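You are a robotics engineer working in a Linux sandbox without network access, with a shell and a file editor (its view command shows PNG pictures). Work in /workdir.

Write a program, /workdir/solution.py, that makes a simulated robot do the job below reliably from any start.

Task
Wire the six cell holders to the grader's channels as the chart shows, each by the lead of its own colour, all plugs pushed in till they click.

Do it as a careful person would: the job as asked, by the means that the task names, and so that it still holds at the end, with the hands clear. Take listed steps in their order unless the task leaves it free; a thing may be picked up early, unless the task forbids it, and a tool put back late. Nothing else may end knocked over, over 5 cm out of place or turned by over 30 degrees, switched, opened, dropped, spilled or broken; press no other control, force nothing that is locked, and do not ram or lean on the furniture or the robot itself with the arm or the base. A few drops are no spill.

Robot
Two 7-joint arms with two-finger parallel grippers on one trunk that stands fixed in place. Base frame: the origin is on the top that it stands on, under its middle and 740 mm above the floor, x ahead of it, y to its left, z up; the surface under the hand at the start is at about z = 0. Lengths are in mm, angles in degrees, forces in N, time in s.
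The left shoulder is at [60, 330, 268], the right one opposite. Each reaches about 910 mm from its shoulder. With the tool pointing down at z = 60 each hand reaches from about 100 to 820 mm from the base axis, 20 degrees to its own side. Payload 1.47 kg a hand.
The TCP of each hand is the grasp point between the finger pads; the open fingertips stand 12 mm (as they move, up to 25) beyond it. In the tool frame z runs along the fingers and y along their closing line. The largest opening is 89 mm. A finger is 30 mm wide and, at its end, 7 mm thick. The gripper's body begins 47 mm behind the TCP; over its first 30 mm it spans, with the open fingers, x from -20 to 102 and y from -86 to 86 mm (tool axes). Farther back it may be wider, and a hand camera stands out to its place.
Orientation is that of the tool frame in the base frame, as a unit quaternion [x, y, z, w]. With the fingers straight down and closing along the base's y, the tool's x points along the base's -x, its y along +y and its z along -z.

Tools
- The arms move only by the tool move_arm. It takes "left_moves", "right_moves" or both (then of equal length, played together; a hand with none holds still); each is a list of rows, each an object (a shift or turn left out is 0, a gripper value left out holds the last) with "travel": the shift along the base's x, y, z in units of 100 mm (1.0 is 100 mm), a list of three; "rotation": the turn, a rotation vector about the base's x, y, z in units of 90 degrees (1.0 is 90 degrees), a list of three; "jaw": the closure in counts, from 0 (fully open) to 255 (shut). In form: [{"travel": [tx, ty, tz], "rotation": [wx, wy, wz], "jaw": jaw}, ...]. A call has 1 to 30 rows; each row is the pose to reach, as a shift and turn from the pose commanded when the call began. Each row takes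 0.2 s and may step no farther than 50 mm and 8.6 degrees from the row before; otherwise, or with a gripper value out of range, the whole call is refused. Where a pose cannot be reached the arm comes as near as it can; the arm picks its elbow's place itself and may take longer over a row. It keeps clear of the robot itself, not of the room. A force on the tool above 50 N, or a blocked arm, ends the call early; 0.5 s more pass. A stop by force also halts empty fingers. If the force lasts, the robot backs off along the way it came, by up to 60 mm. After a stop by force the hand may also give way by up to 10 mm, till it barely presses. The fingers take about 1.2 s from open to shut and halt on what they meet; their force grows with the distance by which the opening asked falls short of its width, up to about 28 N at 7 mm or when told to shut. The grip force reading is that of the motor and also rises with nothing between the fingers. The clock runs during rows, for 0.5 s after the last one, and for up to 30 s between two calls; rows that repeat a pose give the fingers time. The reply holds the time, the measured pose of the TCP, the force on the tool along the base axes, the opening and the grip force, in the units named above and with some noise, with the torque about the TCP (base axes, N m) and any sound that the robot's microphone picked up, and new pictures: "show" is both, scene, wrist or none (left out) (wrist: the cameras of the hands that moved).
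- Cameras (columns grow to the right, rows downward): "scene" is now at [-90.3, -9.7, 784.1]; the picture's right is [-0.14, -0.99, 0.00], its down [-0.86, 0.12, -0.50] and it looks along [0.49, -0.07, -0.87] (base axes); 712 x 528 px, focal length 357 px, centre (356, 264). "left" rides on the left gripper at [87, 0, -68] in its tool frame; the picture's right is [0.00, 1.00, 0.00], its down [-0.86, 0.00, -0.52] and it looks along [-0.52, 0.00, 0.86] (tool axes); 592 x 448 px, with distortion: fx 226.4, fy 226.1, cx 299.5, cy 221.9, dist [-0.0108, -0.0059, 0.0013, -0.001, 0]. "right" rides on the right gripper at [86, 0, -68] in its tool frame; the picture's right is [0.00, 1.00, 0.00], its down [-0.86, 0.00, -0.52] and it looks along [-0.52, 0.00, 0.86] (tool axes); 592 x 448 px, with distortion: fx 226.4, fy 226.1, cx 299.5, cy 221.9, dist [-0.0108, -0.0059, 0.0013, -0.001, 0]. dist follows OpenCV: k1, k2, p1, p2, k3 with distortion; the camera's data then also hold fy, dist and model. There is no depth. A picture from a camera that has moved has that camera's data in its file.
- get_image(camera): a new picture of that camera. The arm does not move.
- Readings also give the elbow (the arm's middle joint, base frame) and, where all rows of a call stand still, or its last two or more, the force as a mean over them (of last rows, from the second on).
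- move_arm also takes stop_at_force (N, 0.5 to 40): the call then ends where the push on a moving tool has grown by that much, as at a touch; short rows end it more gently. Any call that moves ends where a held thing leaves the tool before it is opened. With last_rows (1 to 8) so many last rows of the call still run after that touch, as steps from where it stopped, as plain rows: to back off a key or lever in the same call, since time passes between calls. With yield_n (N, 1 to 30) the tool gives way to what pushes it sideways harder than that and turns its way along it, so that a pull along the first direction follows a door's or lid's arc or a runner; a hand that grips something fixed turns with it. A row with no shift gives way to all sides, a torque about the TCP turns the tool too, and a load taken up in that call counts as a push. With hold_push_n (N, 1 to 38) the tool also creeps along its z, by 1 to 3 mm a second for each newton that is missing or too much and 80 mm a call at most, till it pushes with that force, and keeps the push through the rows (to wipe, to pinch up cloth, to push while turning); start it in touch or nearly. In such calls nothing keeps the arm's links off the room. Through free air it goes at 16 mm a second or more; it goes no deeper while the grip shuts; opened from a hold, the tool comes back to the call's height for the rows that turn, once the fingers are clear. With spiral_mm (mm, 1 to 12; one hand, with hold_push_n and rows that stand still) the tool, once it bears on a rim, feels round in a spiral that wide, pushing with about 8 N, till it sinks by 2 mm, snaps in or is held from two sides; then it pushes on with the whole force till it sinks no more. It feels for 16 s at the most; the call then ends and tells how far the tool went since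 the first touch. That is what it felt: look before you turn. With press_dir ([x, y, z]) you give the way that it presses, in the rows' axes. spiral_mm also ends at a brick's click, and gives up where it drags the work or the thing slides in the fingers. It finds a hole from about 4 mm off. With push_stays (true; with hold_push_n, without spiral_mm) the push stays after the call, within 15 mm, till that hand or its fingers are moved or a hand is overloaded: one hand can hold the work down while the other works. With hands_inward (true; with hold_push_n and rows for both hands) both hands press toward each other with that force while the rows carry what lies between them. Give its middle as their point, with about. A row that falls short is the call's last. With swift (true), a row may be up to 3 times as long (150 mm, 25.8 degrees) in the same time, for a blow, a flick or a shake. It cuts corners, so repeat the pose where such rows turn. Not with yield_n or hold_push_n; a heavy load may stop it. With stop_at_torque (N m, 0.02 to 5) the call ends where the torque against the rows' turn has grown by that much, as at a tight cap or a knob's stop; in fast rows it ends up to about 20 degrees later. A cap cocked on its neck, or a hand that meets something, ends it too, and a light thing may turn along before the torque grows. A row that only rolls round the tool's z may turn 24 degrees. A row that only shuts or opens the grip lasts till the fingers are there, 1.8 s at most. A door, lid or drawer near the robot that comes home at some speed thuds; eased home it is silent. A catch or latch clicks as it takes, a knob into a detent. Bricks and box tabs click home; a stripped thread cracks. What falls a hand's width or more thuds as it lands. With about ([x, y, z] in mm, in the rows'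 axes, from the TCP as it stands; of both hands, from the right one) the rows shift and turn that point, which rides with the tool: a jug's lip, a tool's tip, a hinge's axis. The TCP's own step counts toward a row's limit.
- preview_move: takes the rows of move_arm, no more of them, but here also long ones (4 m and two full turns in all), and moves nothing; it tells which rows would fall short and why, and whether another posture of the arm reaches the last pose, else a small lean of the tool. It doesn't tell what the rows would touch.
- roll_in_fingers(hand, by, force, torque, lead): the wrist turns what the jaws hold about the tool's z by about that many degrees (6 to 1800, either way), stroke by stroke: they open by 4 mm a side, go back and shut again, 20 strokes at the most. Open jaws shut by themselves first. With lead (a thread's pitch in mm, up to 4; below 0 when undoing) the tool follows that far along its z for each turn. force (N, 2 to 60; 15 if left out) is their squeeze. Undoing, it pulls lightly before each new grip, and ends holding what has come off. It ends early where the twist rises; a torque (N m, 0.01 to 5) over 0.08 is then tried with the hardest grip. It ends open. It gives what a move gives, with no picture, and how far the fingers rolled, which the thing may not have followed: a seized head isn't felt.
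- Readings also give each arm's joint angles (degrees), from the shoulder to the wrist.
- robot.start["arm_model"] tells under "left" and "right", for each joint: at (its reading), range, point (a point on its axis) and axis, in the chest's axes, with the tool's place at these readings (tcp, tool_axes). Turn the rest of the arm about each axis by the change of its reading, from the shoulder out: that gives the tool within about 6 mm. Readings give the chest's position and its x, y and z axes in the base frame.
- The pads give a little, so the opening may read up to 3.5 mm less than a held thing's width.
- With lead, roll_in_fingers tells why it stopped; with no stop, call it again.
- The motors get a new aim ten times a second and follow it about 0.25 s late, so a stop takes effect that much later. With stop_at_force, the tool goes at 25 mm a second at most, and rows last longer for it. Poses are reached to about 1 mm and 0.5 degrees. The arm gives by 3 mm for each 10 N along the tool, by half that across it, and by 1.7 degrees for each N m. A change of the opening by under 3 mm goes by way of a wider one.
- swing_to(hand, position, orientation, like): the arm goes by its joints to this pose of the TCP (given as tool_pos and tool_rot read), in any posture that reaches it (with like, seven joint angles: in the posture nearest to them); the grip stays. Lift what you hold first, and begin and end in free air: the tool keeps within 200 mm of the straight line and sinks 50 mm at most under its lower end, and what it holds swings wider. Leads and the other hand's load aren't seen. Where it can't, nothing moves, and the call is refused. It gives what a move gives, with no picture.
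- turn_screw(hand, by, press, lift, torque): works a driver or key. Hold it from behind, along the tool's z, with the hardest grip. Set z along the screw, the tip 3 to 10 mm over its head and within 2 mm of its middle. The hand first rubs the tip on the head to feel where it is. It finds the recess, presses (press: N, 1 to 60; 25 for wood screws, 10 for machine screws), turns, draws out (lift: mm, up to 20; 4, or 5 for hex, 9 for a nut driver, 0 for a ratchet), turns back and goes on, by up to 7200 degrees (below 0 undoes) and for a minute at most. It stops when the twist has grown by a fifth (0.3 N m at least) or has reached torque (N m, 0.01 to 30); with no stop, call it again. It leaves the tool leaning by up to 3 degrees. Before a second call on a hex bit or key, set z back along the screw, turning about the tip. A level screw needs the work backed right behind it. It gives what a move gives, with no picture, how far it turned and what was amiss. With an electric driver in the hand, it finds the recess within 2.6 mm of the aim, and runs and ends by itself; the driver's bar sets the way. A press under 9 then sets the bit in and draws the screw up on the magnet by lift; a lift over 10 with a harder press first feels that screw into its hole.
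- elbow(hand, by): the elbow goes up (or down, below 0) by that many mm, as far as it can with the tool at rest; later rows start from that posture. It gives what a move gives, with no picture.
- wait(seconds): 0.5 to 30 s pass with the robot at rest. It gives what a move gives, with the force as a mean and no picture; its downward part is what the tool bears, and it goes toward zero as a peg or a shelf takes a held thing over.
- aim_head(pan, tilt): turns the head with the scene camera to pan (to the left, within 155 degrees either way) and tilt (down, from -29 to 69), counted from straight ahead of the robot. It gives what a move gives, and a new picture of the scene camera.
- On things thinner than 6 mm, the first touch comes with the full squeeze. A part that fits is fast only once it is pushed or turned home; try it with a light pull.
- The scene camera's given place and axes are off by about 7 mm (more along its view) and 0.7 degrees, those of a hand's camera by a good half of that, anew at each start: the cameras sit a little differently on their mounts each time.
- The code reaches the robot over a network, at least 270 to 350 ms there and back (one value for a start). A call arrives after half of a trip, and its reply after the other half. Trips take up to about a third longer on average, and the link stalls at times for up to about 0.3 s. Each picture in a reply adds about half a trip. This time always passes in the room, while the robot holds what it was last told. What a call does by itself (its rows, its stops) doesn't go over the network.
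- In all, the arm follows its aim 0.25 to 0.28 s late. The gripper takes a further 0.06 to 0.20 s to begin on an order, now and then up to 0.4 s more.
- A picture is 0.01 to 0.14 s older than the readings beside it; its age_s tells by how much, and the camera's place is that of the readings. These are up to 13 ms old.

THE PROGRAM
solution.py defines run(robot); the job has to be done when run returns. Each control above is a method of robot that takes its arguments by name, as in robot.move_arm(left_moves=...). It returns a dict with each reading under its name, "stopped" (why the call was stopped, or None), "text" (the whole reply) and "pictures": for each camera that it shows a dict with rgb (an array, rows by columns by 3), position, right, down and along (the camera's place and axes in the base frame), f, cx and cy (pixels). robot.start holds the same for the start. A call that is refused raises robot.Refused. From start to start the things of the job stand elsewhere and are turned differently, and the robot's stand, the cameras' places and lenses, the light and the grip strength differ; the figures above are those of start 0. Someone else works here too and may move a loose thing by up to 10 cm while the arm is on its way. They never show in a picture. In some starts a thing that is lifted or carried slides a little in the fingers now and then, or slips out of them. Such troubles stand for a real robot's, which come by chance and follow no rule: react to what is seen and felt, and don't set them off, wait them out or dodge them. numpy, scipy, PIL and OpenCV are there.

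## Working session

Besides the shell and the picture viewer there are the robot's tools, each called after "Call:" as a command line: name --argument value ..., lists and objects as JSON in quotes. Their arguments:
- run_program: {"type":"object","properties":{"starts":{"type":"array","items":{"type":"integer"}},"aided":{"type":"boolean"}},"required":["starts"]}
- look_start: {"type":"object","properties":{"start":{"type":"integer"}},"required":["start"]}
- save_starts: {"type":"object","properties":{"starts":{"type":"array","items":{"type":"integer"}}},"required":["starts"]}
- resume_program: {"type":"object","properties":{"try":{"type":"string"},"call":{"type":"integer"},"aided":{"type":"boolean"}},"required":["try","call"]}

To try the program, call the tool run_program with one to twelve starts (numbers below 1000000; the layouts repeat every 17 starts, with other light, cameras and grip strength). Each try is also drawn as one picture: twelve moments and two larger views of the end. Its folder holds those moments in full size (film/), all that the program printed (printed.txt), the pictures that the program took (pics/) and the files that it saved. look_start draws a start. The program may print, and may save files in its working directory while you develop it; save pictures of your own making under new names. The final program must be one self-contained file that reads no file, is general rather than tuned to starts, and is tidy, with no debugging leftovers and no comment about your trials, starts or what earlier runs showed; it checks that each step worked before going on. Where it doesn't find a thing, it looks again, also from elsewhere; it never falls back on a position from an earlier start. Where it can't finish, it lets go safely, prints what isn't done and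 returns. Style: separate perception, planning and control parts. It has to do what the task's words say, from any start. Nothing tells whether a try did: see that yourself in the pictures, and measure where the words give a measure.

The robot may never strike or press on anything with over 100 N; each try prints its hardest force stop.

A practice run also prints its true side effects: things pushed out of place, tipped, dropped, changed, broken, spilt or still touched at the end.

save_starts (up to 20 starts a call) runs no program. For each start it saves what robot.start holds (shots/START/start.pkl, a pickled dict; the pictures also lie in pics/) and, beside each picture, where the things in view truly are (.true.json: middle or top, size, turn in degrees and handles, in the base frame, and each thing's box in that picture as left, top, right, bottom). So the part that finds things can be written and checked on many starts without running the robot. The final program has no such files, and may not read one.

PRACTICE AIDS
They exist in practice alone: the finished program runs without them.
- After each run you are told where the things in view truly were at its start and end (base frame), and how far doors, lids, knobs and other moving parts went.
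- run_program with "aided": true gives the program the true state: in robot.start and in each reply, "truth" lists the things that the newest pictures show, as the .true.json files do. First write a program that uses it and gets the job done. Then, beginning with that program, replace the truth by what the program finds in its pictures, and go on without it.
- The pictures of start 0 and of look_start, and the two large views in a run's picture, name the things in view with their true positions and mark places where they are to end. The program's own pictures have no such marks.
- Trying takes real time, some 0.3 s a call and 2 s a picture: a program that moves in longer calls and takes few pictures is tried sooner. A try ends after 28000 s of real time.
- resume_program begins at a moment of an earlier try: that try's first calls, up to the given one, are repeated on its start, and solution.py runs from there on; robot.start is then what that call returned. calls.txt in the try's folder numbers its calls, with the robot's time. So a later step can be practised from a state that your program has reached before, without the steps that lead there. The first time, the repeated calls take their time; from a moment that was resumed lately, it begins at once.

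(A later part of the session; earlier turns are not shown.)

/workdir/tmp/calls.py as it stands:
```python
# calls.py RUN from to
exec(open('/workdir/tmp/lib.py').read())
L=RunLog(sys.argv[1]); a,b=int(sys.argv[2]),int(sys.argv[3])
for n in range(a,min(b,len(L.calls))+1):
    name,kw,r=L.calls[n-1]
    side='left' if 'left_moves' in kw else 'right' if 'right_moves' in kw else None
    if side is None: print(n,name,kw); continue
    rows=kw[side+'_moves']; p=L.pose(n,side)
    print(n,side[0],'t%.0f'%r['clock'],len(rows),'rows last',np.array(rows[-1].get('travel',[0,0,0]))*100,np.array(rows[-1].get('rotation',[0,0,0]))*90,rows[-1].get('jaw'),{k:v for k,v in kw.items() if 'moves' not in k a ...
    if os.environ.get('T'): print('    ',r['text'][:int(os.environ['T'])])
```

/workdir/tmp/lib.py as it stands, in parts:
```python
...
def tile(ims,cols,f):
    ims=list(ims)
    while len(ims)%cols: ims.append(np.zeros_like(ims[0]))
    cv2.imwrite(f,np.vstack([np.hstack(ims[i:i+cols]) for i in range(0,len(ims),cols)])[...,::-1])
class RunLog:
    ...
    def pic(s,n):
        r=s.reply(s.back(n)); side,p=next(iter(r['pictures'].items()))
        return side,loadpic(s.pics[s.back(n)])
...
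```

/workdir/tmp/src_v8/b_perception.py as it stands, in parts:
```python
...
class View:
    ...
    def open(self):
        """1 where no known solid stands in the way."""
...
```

View /workdir/tmp/a.png

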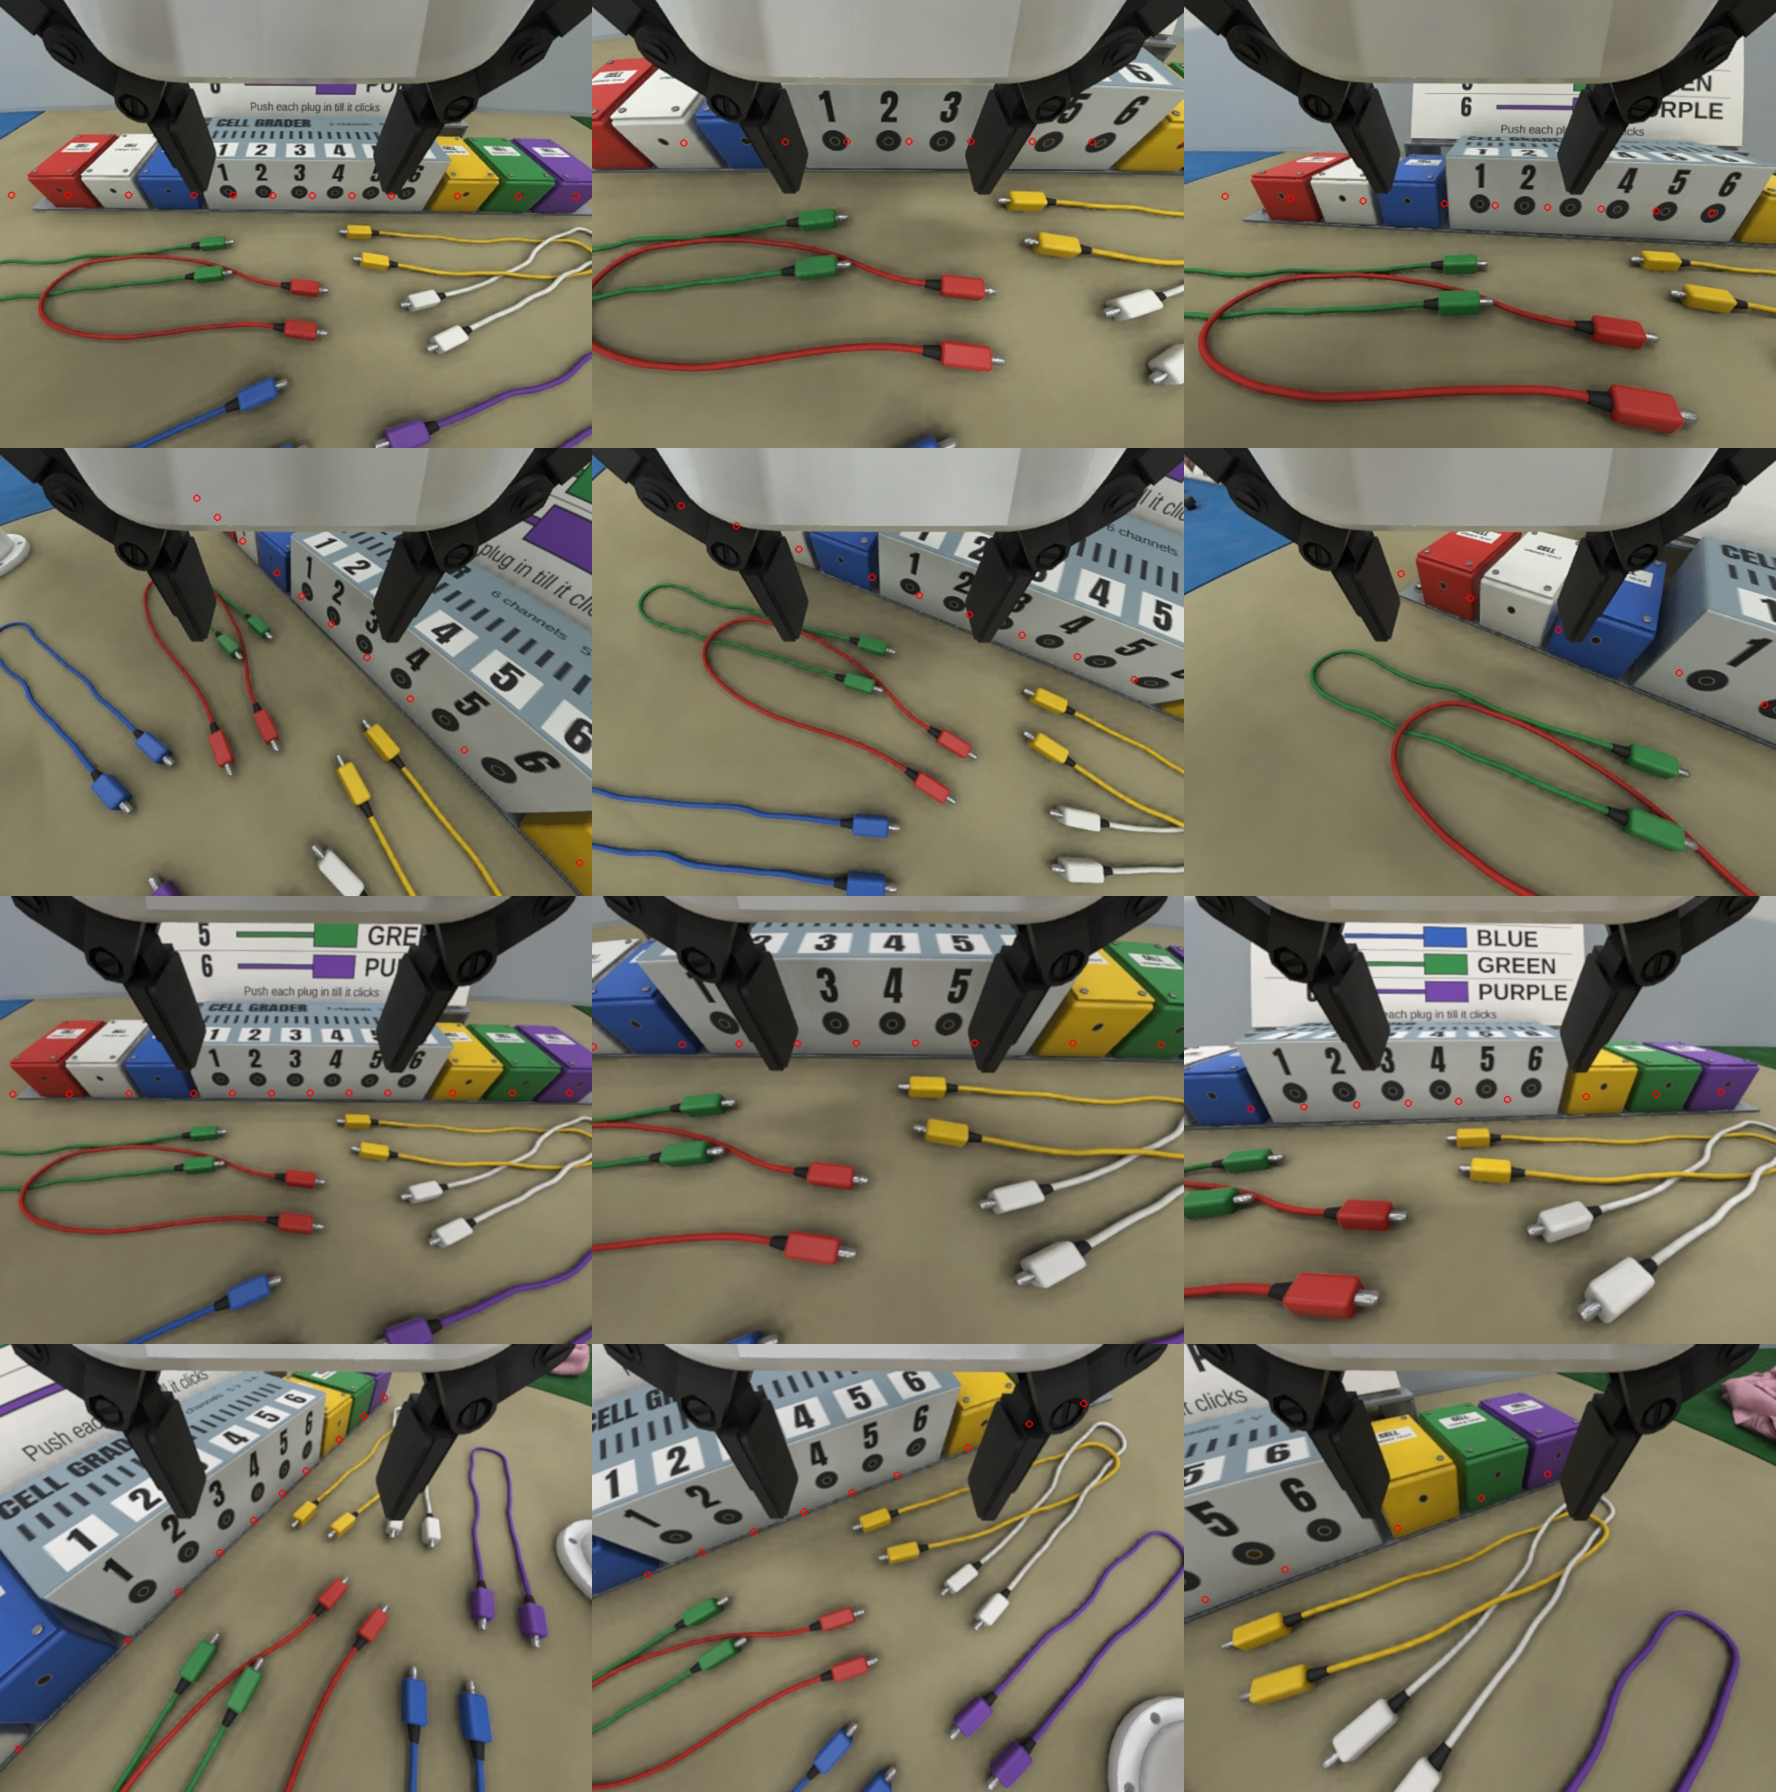

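```bash
cd /workdir; cat tmp/seq.py | head -30; python tmp/seq.py tmp/b.png 5 025_start72:0:30
```

```text
# seq.py out cols run[:from:to] ... : all overviews (flattened, top-down), with the task's target
exec(open('/workdir/tmp/lib.py').read())
import re
ims=[]; st=float(os.environ.get('ST',1.7))
for a in sys.argv[3:]:
    d,lo,hi=(a.split(':')+['0','9999'])[:3] if ':' in a else (a,0,9999); L=RunLog('runs/'+d); L.calib()
    for n,t in L.lines('plugs'):
        if not int(lo)<=n<=int(hi): continue
        side,v=L.view(n,False); o=L.rail.frame.origin
        org=np.array([o[0]+40,o[1]+400,4]); grid=plane_grid(org,[0,-1,0],[-1,0,0],(800,400),st)
        im=v.sample(cv2.resize(v.rgb,None,fx=1,fy=1),grid).copy()
        px=lambda p:(int((org[1]-p[1])/st),int((org[0]-p[0])/st))
        txt=''
        for m,tt in L.lines('task'):
            if m==n:
                p=np.array(re.search(r'\[(.*?)\]',tt)[1].split(),float); cv2.circle(im,px(p),int(20/st),(0,255,255),1,cv2.LINE_AA); txt=tt[5]+' '+tt.split()[2]+(' HAUL' if 'HAUL' in tt else '')
        cv2.putText(im,'%s:%d %s'%(d[4:],n,txt),(4,im.shape[0]-6),0,0.5,(0,0,0),2); ims.append(im)
tile(ims,int(sys.argv[2]),sys.argv[1])
```

View /workdir/tmp/b.png

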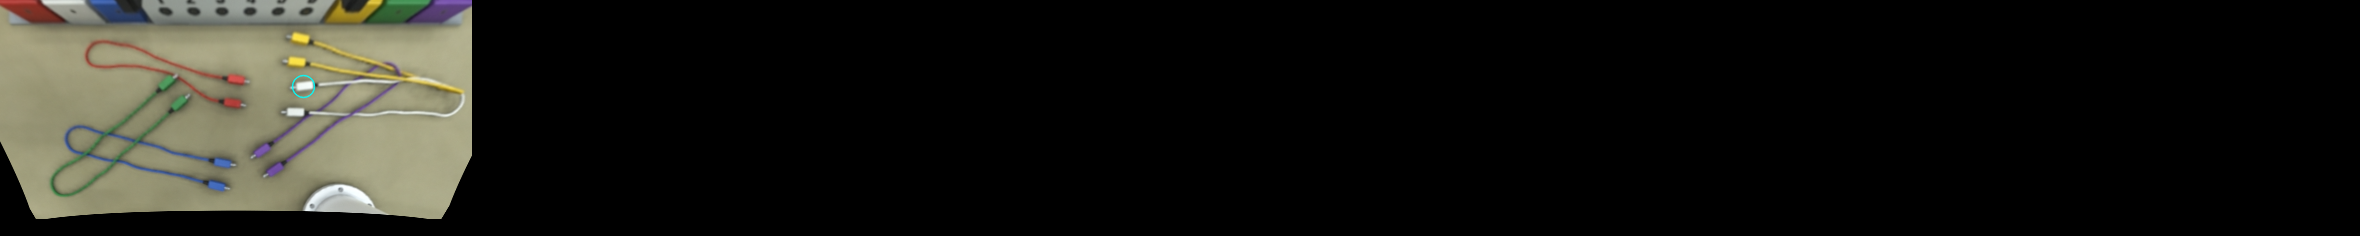

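```bash
cd /workdir; python tmp/seq.py tmp/b.png 4 025_start72:0:650
```

```text
(no output)
```

View /workdir/tmp/b.png

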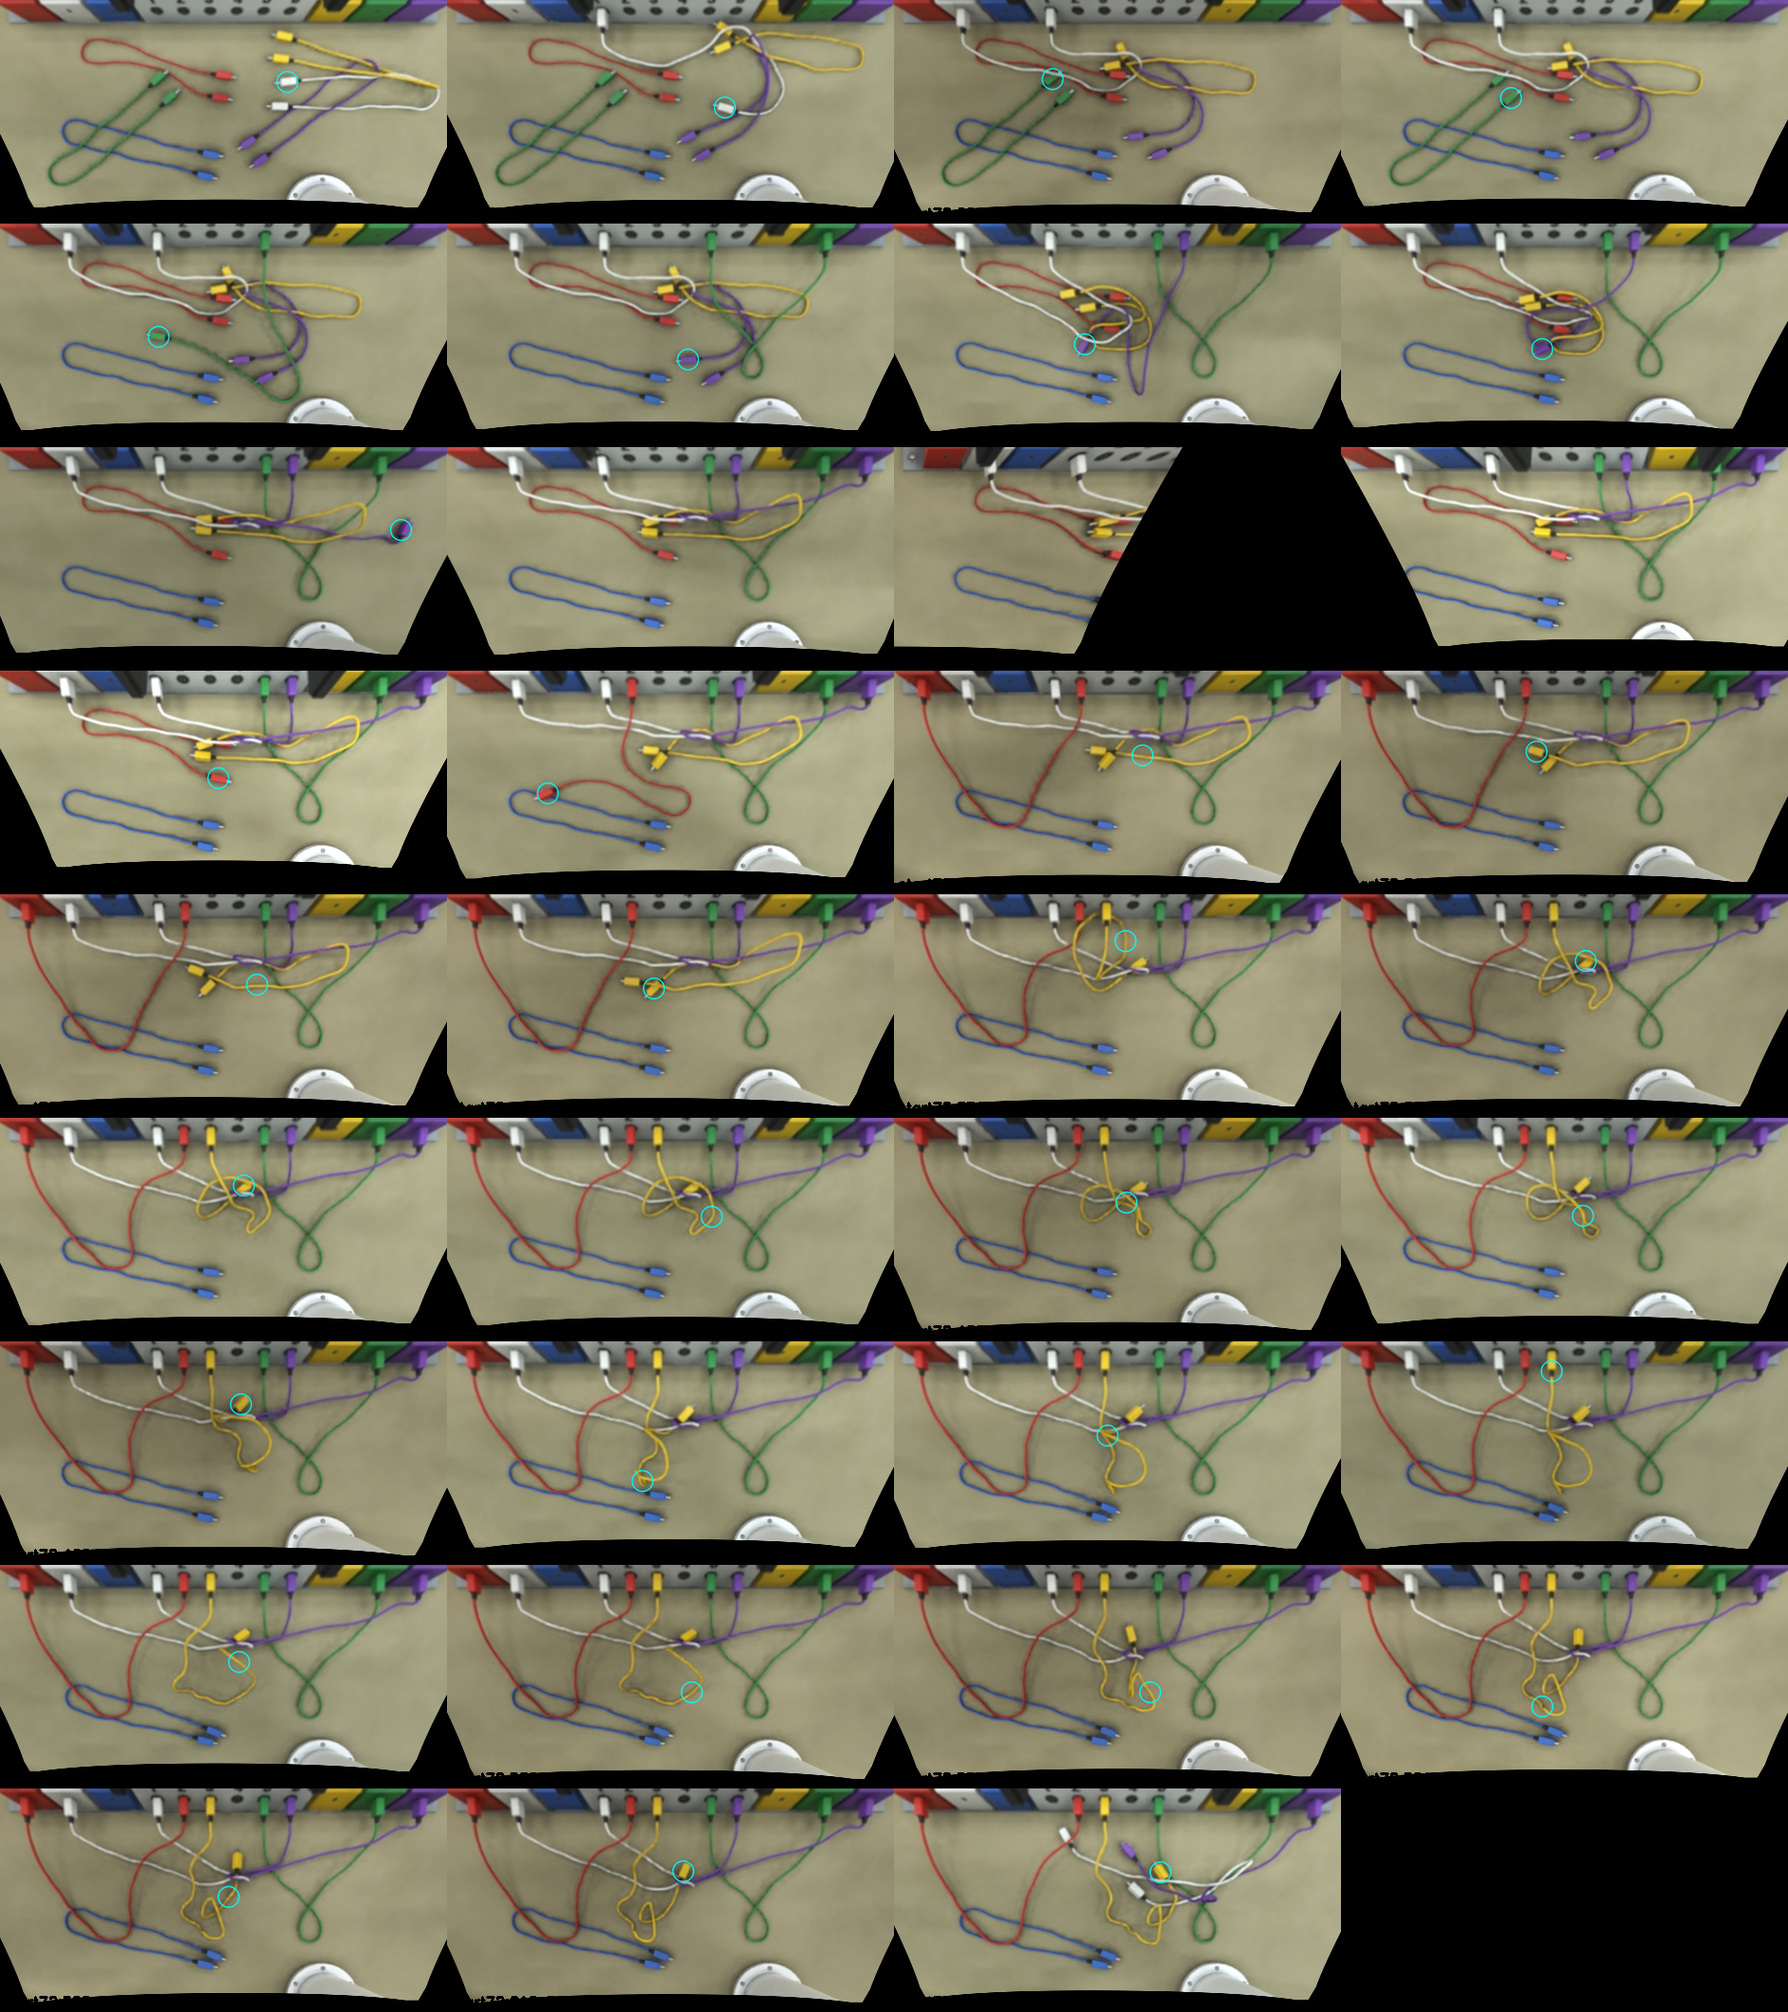

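```bash
cd /workdir; sed -n '/^\[121\]/,/^\[204\]/p' runs/025_start72/log.txt | cut -c1-200 | grep -v "edges\|ranks"; python - <<'E'
exec(open('/workdir/tmp/lib.py').read())
L=RunLog('025_start72'); ns=[i+1 for i,c in enumerate(L.calls) if c[0]=='get_image']; print(ns)
ims=[cv2.resize(L.pic(n)[1]['rgb'],None,fx=1.3,fy=1.3,interpolation=cv2.INTER_CUBIC) for n in [ns[1],ns[3],ns[4],ns[5]]]
tile(ims,2,'tmp/a.png')
E
```

```text
[121] plugs [('red', 259.0, -149.0, -102, 0.9), ('yellow', 316.0, -148.0, 102, 0.9), ('blue', 121.0, -123.0, -105, 1.0), ('purple', 158.0, -231.0, 120, 1.0), ('blue', 159.0, -133.0, -102, 1.0), ('purp
[121] task Pick purple [ 190.4 -187.8    6.6] 96.0 right [-84.  -0.   0.] 8 True cost 245.03 HAUL
[124] close look [ 190.6 -187.8    6.6] 96.0 dip -0.0 0.95 0.54
[124] grasp [-84.  -0.   0.] opening 28.0 z 26.05 sweep 0.0 hindrance 0.31 direct True
[129] down [-0.3 -0.5 -0.8] [-0.1, 0.1, 0.7]
[130] gripped 12.8 [-0.4 -0.3  0.9] [ 6.8  0.5 20.2]
[131] haul [244.4 -15.1 551.8]
[141] held 12.5 (-0.75, 0.0) [ 6.8  0.  20.2]
[146] pushed [ 1.1  0.6 -0.5] ['snap'] 12.5
[151] swing [ 273.1 -161.3  252.6] [124.  -82.8 -49.6 138.2 -46.  109.4 -86.4]
[152] plugs [('red', 302.0, -155.0, -93, 1.0), ('yellow', 283.0, -104.0, 99, 0.9), ('blue', 121.0, -123.0, -105, 1.0), ('blue', 159.0, -133.0, -102, 1.0), ('yellow', 307.0, -69.0, 96, 0.9), ('purple',
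[152] task Pick purple [216.7 -97.2   6.6] 147.0 right [-33.  -0.   0.] 11 True cost -1096.43 
[155] close look [216.4 -97.5   9.6] 147.0 dip -0.0 0.83 0.62
[155] grasp [-33.  -0.   0.] opening 28.0 z 31.65 sweep 15.0 hindrance 0.0 direct True
[158] down [ 0.1  1.2 -0.7] [0.8, -0.1, 0.8]
[159] slid [ 0.4  0.1 -1.2] [-0.3, 0.3, 0.4]
[160] gripped 13.0 [-0.4  0.6  1.1] [ 6.  -0.1 23.2]
[163] STOPPED stopped in row 11 (right hand): the force on the tool changed by as much as was asked; the commanded pose now lies on the row's line, as far along as the tool got
[164] pull [0.37, 1.99, -0.48]
[165] STOPPED stopped in row 12 (right hand): the force on the tool changed by as much as was asked; the commanded pose now lies on the row's line, as far along as the tool got
[166] pull [0.83, 3.33, -0.86]
[167] STOPPED stopped in row 5 (right hand): the force on the tool changed by as much as was asked; the commanded pose now lies on the row's line, as far along as the tool got
[168] pull [0.9, 3.5, -0.59]
[169] STOPPED stopped in row 5 (right hand): the force on the tool changed by as much as was asked; the commanded pose now lies on the row's line, as far along as the tool got
[170] pull [0.94, 4.02, -0.57]
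[172] STOPPED stopped in row 4 (right hand): the force on the tool changed by as much as was asked; the commanded pose now lies on the row's line, as far along as the tool got
[173] SETBACK the lead is caught
[175] plugs [('purple', 209.0, -116.0, 117, 1.0), ('yellow', 287.0, -100.0, 108, 0.9), ('red', 244.0, -148.0, -102, 0.9), ('yellow', 297.0, -90.0, 99, 1.0), ('blue', 121.0, -123.0, -105, 1.0), ('blue'
[175] task Pick purple [ 209.1 -116.5    6.6] 117.0 right [-63.  -0.   0.] 11 True cost -862.39 
[178] close look [ 210.2 -117.8   14.6] 117.0 dip 30.0 0.99 0.47
[178] grasp [-63.  30.   0.] opening 28.0 z 36.92 sweep 17.32 hindrance 0.0 direct True
[181] down [-0.9 -0.5  0.6] [0.9, 0.5, 0.9]
[182] slid [-0.3  0.4 -0.6] [-0.3, -0.2, -0.6]
[183] gripped 14.5 [0.2 0.6 1.3] [ 6.7 -0.3 22.7]
[187] held 13.1 (-0.25, 5.0) [ 6.7 -0.  22.7]
[191] pushed [ 8.5 -0.7  2.9] [] 13.1
[195] held 13.1 (0.25, -18.0) [ 6.7  0.  22.9]
[195] sits badly
[195] lay aside [ 279.2 -490.3   29.3]
[199] pull [-1.8, 0.98, 2.3]
[200] STOPPED stopped in row 3 (right hand): the force on the tool changed by as much as was asked; the commanded pose now lies on the row's line, as far along as the tool got
[204] plugs [('red', 241.0, -146.0, -105, 1.0), ('blue', 121.0, -123.0, -105, 1.0), ('yellow', 285.0, -120.0, 84, 0.9), ('blue', 159.0, -133.0, -102, 1.0), ('purple', 286.0, -474.0, -36, 0.9), ('yello
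[86, 137, 248, 359, 518, 817, 889, 1014]
```

View /workdir/tmp/a.png

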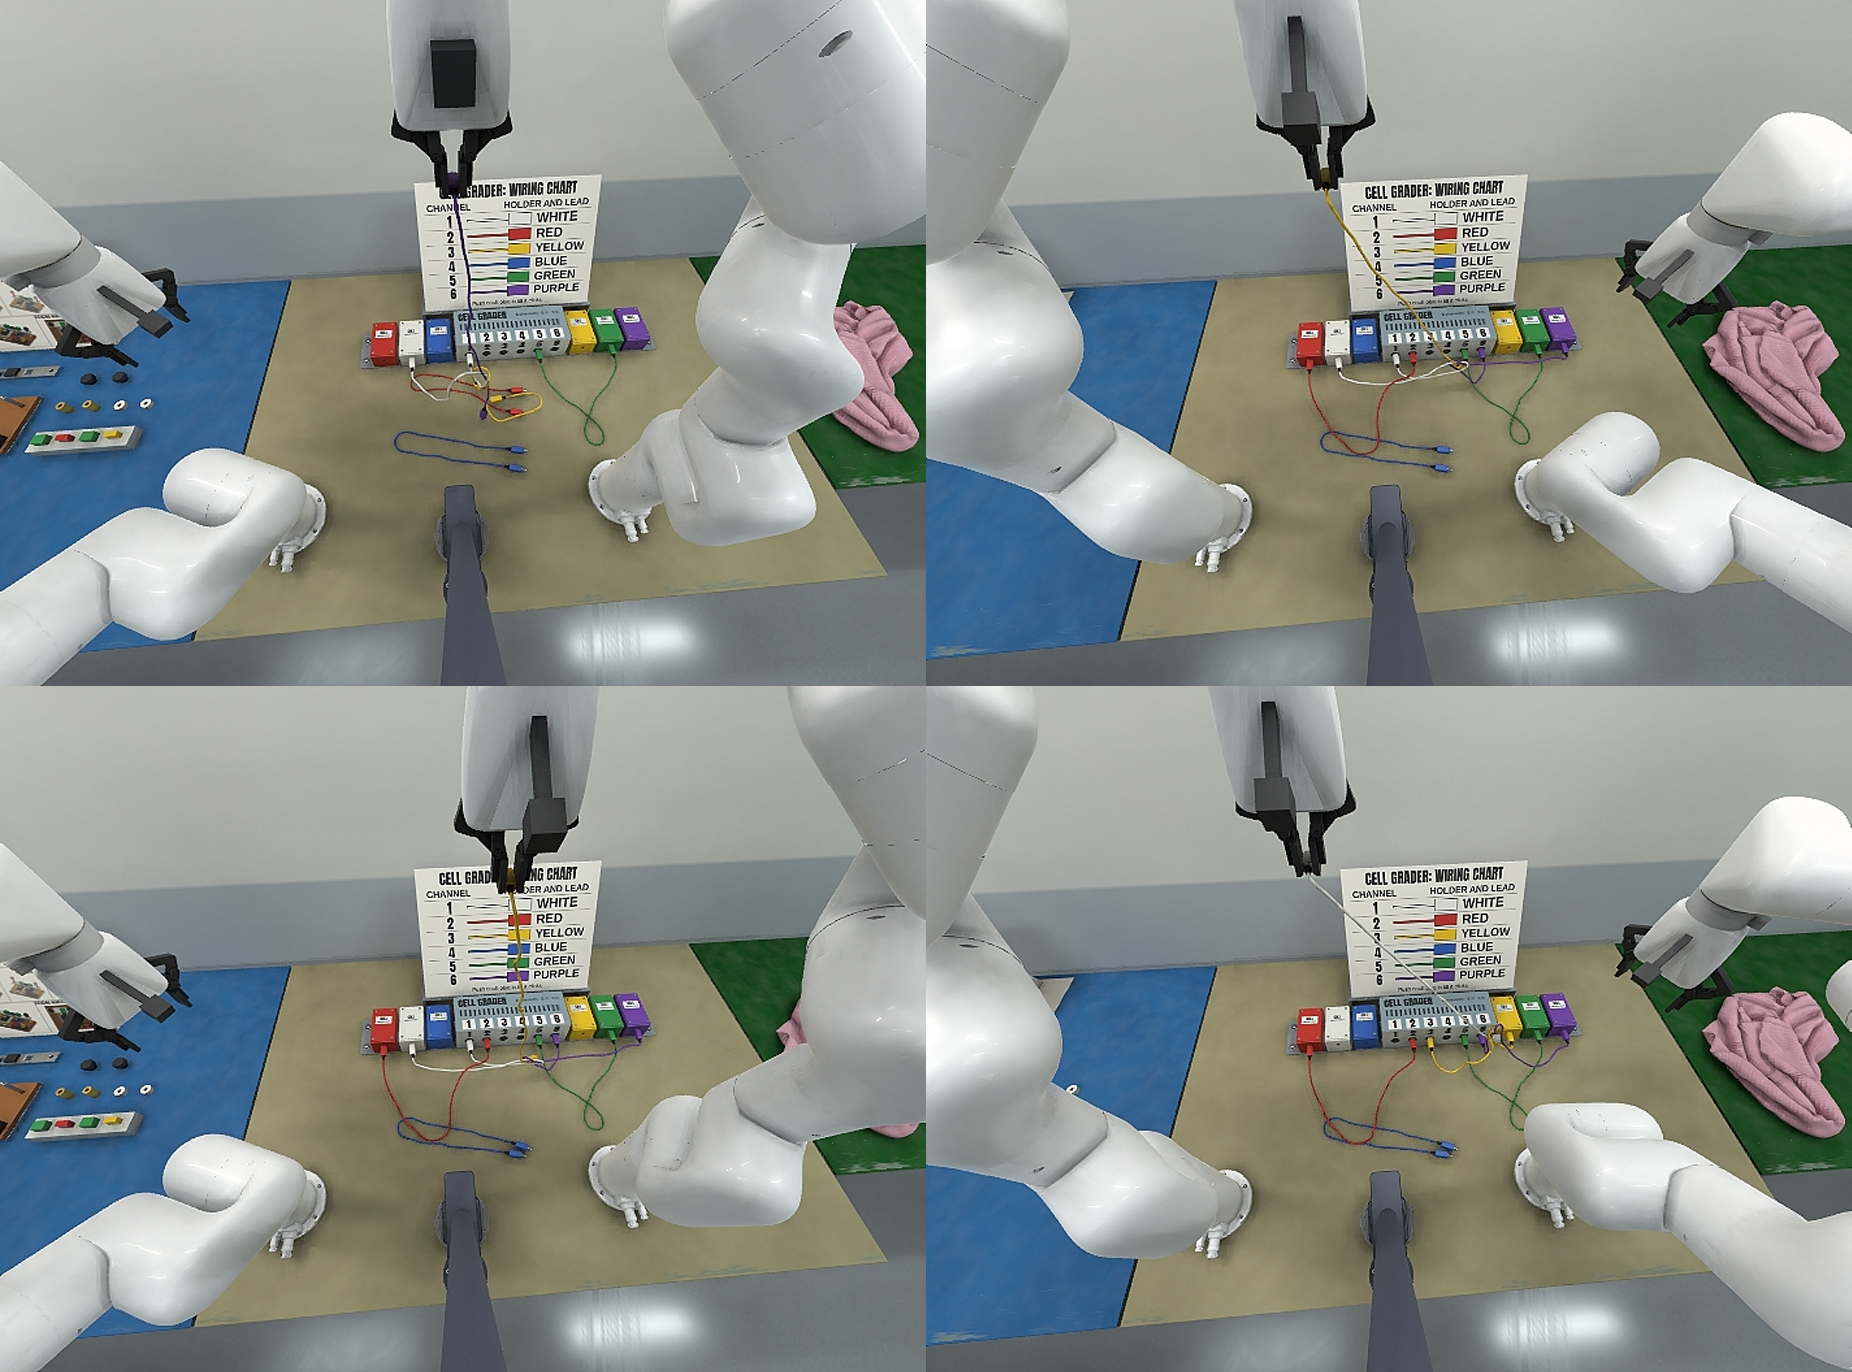

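```bash
cd /workdir; python tmp/calls.py 025_start52 183 190 | cut -c1-250; python tmp/rounds.py 025_start52 -a | cut -c1-200; for r in 022 023 024 025; do python tmp/rounds.py $r -a | grep -v start72 | awk '/^==/{name=$2} /caught|<pop|slipped/{print name, $0}' | cut -c1-210; done | grep -v "^025_start72"; for d in runs/02[345]_*; do echo -n "$(basename $d | sed s/_start/:/)=$(grep -c '\] task' $d/log.txt) "; done
```

```text
183 r t603 4 rows last [-107.7  -20.9    0.3] [-0. -0.  0.] 0 {'show': 'wrist'} -> [ 356.1 -255.5  121.6] [-79.1  -0.1  -0.1] w 88.8 F [-0.3, 0.3, 0.8]   
184 r t609 6 rows last [ 29.5  27.8 -45.5] [  0.7 -16.1 -16.9] 198 {} -> [ 386.6 -227.8   77.3] [-96.1  -0.   15.9] w 19.9 F [-0.4, 0.0, 0.0]   
185 r t611 2 rows last [  9.1  -1.1 -32.9] [-0. -0.  0.] None {'stop_at_force': 11.0} -> [ 394.3 -228.8   44.3] [-96.   -0.   15.9] w 19.9 F [0.4, -0.7, -0.3]   
186 r t612 1 rows last [ 0.3 -0.1 -0.1] [-0. -0. -0.] None {} -> [ 395.1 -228.7   44.1] [-96.   -0.   15.9] w 19.9 F [-0.5, -0.3, -0.7]   
187 r t615 7 rows last [  4.4  -0.6 -15.4] [-0. -0. -0.] None {'stop_at_force': 6} -> [ 400.  -229.5   29.1] [-96.1  -0.1  16. ] w 19.9 F [0.1, -0.5, -0.5]  stopped in row 7 (right hand): the force on the tool passed  
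188 r t616 1 rows last [0 0 0] [0 0 0] 255 {} -> [ 400.1 -229.4   30.1] [-96.1  -0.1  16. ] w 13.7 F [-0.8, -0.2, 2.4]   
189 r t618 2 rows last [0.1 0.1 5.7] [-0.  0. -0.] None {} -> [ 399.7 -229.5   34.7] [-96.1  -0.   15.9] w 13.5 F [-0.4, -0.1, 0.5]   
190 r t621 3 rows last [-0.3 -0.1 65. ] [-0.1  0.1 -0. ] None {'stop_at_force': 3.5} -> [ 398.6 -229.5   99.5] [-96.   -0.   15.9] w 13.5 F [-0.3, -0.5, 0.3]   
== 025_start52
  19 P gre(301,5,-54) r>7 @22 g13.0 (-0.5,-2.0) OK
  37 P gre(346,5,-66) r>10 @41 h5 g13.4 (-4.0,4.0) OK
  57 P red(333,-96,-90) r>4 @60 g13.1 (-1.0,0.0) OK
  75 P red(372,-97,-90) l>0 @79 g12.8 (-0.25,0.0) OK
  96 P whi(325,-195,75) l>3 @99 g13.0 (-0.25,2.0) OK
  118 P whi(290,-186,78) l>1 @121 sw60 slid[0,0,0] g0.0 !!the fingers did not close on the plug alone
  129 P whi(319,-214,36) l>1 @132 roll22 h3 swing !!the left arm cannot get there
  138 P whi(318,-214,36) r>1 @142 roll-25 h1 g14.5 pull0 (-2.5,1.0) OK
  161 P yel(364,-217,75) r>5 @164 g13.2 (-0.75,1.0) OK
  180 P yel(406,-224,81) r>9 @183 roll16 <<stopped in row 7 (right hand): the force on the tool passed its limit at 50 N (the>> g13.7 (-4.75,1.0) OK
  200 P pur(256,-48,117) r>8 @203 h2 g13.2 haul [315.4 -405. 549.2] (-2.25,2.0) OK
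  228 P pur(250,-433,-90) r>11 @231 g13.1 (-1.5,2.0) OK
  251 D blu(237,11,-108) l>108 @256 h0 g3.2 * swing
  275 P blu(239,-115,-120) r>6 @279 g13.0 (-0.5,0.0) OK swing
  295 P blu(224,29,168) l>2 @299 dip30 z15 g13.2 (-1.25,4.0) OK swing END [0, 1, 2, 3, 4, 5, 6, 7, 8, 9, 10, 11] failed 
022_start0   99 P red(432,9,0) l>4 g13.2 <pop> note unplugged 0.31 ['pop'] haul [175.5 -35.2 560.3] (-1.5,1.0) OK
022_start2   98 P pur(430,-161,0) r>8 g13.2 <pop> note unplugged 0.95 ['pop'] haul [274. -253.4 560. ] (1.0,-1.0) OK
022_start7   105 P gre(381,-220,0) r>7 g13.0 <pop> note unplugged 0.67 ['pop'] haul [265.2 4.4 560.1] note snag at [307.2 2. 574.5] (-1.5,1.0) OK swing
022_start14   108 P gre(381,-170,0) r>7 g13.2 <pop> note unplugged 1.09 ['pop'] haul [245. -245.7 559.9] (0.0,3.0) OK
023_start2   115 P pur(224,-161,111) r>11 @119 sw60 h1 slid[0,0,0] g14.6 * pull3 * pull5 !!the lead is caught
023_start4   102 P whi(229,-254,123) l>1 @105 sw5 h6 down[-2,0,-2] slid[-2,1,-2] g13.1 * pull2 * pull4 * !!the lead is caught
023_start4   145 P red(260,-149,-99) r>4 @148 sw5 h7 slid[-2,-1,0] g13.6 haul [245.4 -14.8 549.4] * pull1 * pull1 * pull1 * pull0 * pull1 !!the plug slipped out
023_start4   202 P pur(381,-262,0) r>8 g13.3 <pop> note unplugged 0.74 ['pop'] haul [265.1 -494.8 552. ] pull4 (2.5,2.0) OK
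023_start4   373 P red(382,-90,0) r>4 g13.4 <pop> note unplugged 1.67 ['pop'] haul [245.4 -14.8 552. ] (-0.75,3.0) OK
023_start6   250 P blu(304,-146,-144) r>6 @254 dip10 sw44 h1 slid[0,0,0] g13.4 pull2 (-3.0,-12.0) sits badly lay aside [320.3 -10.3 32. ] * pull3 * pull4 * pull4 !!the lead is caught *
023_start6   290 P blu(314,-93,-60) r>6 @294 dip-15 z19 sw19 h6 slid[0,1,0] g13.2 (-10.0,-30.0) sits badly lay aside [339.5 -11.1 39.4] * pull2 * pull3 * pull4 * pull3 * pull4 * pull4 * pull4 !!the lead is caug
023_start6   343 D blu(327,47,86) l>284 @346 h2 * down[0,-1,-3] g3.3 * pull3 * pull5 !!the lead is caught
023_start6   433 P blu(309,-91,-78) r>6 @437 z12 b0.71/0.85 sw35 h6 slid[0,0,0] g13.4 haul [215.2 -55.1 549.5] * pull3 * pull5 note snag at [284.2 -85. 113.8] (0.0,-25.0) sits badly lay aside [280. -30.5 29.1] 
023_start10   220 P red(430,59,0) l>4 g12.8 <pop> note unplugged 0.76 ['pop'] haul [214.1 54.9 552. ] (-3.75,-11.0) sits badly lay aside [348.8 29.6 30.4]
023_start10   377 P red(430,59,0) l>4 g13.5 <pop> note unplugged 1.09 ['pop'] haul [214.1 54.9 552. ] (-1.0,0.0) OK
023_start10   415 D red(287,31,102) l>108 @418 h0 down[2,-1,2] g4.0 * pull2 * pull4 !!the lead is caught *
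023_start10   434 D red(385,72,172) l>188 @438 h0 g3.1 * pull2 * pull4 * pull3 * pull3 * pull3 * pull3 * pull3 * pull3 !!the lead is caught *
023_start10   557 P pur(219,-137,75) r>11 @561 b0.63/0.69 sw40 slid[2,2,-1] g13.0 * pull5 !!the lead is caught * shed [222.4 -144.6 125.3] [3.5, 3.1, -1.0] * shed [220.7 -146.4 117.8] [3.9, 2.8, -0.3]
023_start14   121 P gre(381,-170,0) r>7 g13.5 <pop> note unplugged 1.78 ['pop'] haul [265. -86. 552.] (-0.25,2.0) OK
023_start15   290 D red(350,64,-22) l>148 @294 h0 g3.1 * pull1 * pull3 * pull4 * pull4 !!the lead is caught
023_start15   334 P red(378,6,-12) l>0 @338 roll-7 h2 <pop, thud> <<stopped in row 1 (left hand): the force on the tool passed its limit at 136 N (the>> g32.6 !!the fingers did not close on the plug alone gap0:
023_start15   588 P red(431,9,0) l>4 g12.7 <pop> note unplugged 0.77 [', thud', 'pop'] haul [314.5 244.3 552. ] (-1.25,-1.0) OK
024_start38   386 D pur(332,-54,-152) l>140 @390 h21 down[1,1,-3] g4.4 pull3 * pull2 * pull3 * pull2 <<stopped in row 3 (left hand): the held thing left the tool; the commanded pose is >> pull3 * pull3 * pull3 
024_start39   174 P blu(278,-102,-108) r>2 @177 z12 sw10 slid[0,0,0] g13.2 (3.0,-7.0) * pull2 * pull2 * pull3 * pull3 * pull3 * pull4 * pull3 * pull4 * !!the lead is caught
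024_start39   335 D pur(236,-255,77) l>92 @339 h0 g3.7 !!the lead is caught
024_start41   299 P whi(264,-362,-87) r>1 @302 dip-10 z12 g18.4 * pull2 * pull4 !!the lead is caught
024_start49   222 P yel(432,-33,0) r>5 g12.9 <pop> note unplugged 1.48 ['pop'] haul [315.5 -234.6 552. ] (1.0,1.0) OK
025_start51   338 P pur(430,-163,0) r>8 g13.2 <pop> note unplugged 0.37 ['pop'] haul [234.2 -15.1 552. ] (-1.25,0.0) OK
025_start55   152 P pur(381,-262,0) r>8 g13.4 <pop> note unplugged 1.16 ['pop'] haul [265.7 -514.7 552. ] (0.5,1.0) OK
025_start67   38 P red(418,85,-93) l>0 @42 roll-25 h6 g12.8 <<stopped in row 1 (left hand): the held thing left the tool; the commanded pose is >> !!the plug slipped out
025_start67   357 P blu(220,-54,-102) r>2 @361 dip30 z14 g13.2 (-3.25,2.0) * !!the lead is caught swing
025_start67   152 P pur(217,-97,147) r>11 @155 z10 sw15 slid[0,0,-1] g13.0 * pull2 * pull4 * pull4 * pull4 * !!the lead is caught
025_start67   468 P yel(321,-187,-48) r>9 @473 dip10 h3 INDIRECT g13.2 lay aside [239.5 -130.2 29.2] * pull3 * pull4 !!the lead is caught *
025_start67   507 P yel(381,-134,0) r>5 g13.2 <pop> note unplugged 1.09 ['pop'] haul [224.4 -75. 552. ] (-5.0,-4.0) OK
025_start67   592 D yel(240,-166,-39) l>68 @595 h0 pull0 g3.8 pull2 * pull4 !!the lead is caught
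025_start67   612 P yel(285,-180,-24) r>9 @617 dip10 sw20 INDIRECT slid[0,0,-1] g13.0 lay aside [197.4 -175. 29.2] * pull3 * pull4 !!the lead is caught * * shed [256.3 -178.7 102.3] [2.3, 1.4, -1.8] pull4 * she
025_start67   830 P whi(267,-257,-135) r>1 @834 z10 b0.58/0.64 sw40 h4 slid[-1,0,0] g13.2 * pull2 pull3 * pull4 * !!the lead is caught swing
025_start67   855 P whi(280,-247,54) r>1 @858 z16 sw25 slid[0,0,0] g13.2 * pull1 * pull3 * pull4 * !!the lead is caught
025_start67   877 P whi(381,-48,0) r>3 g12.9 <pop> note unplugged 1.15 [', , , thud', 'pop'] haul [264.4 -75.1 552. ] (-2.0,-6.0) OK
025_start67   916 P whi(262,-219,-33) l>1 @920 z10 sw20 h12 down[0,0,-2] slid[0,0,0] g13.7 * pull0 * pull1 * pull0 * pull1 * pull0 * pull1 pull2 !!the plug slipped out
025_start67   944 D whi(197,-251,3) l>116 @947 h0 swing g3.1 * pull3 * pull3 * pull4 !!the lead is caught
025_start67   974 P whi(295,-173,96) l>1 @977 z11 sw20 slid[0,0,0] g18.4 (-3.0,7.0) NOCLICK [7.7 0. 5.7] <<stopped in row 1 (left hand): the held thing left the tool; the commanded pose is >> pull0 !!the plug s
025_start67   1002 P whi(381,-48,0) r>3 g13.1 <pop> note unplugged 1.19 [', , , thud', 'pop'] haul [264.4 -75.1 552. ] (-2.0,0.0) OK
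025_start75   70 P yel(381,-134,0) r>5 g13.1 <pop> note unplugged 0.64 ['pop'] haul [244.9 -535.3 552. ] <thud> (-3.5,-3.0) OK
023:0=14 023:1=14 023:10=36 023:12=16 023:14=14 023:15=36 023:16=14 023:2=28 023:4=20 023:6=26 023:7=18 023:9=19 024:36=13 024:37=16 024:38=29 024:39=19 024:40=12 024:41=21 024:42=16 024:43=17 024:44=12 024:45=12 024:47=15 024:49=15 025:51=22 025:52=15 025:55=16 025:57=12 025:58=0 025:60=16 025:63=13 025:65=18 025:66=17 025:67=20 025:72=50 025:75=18 
```

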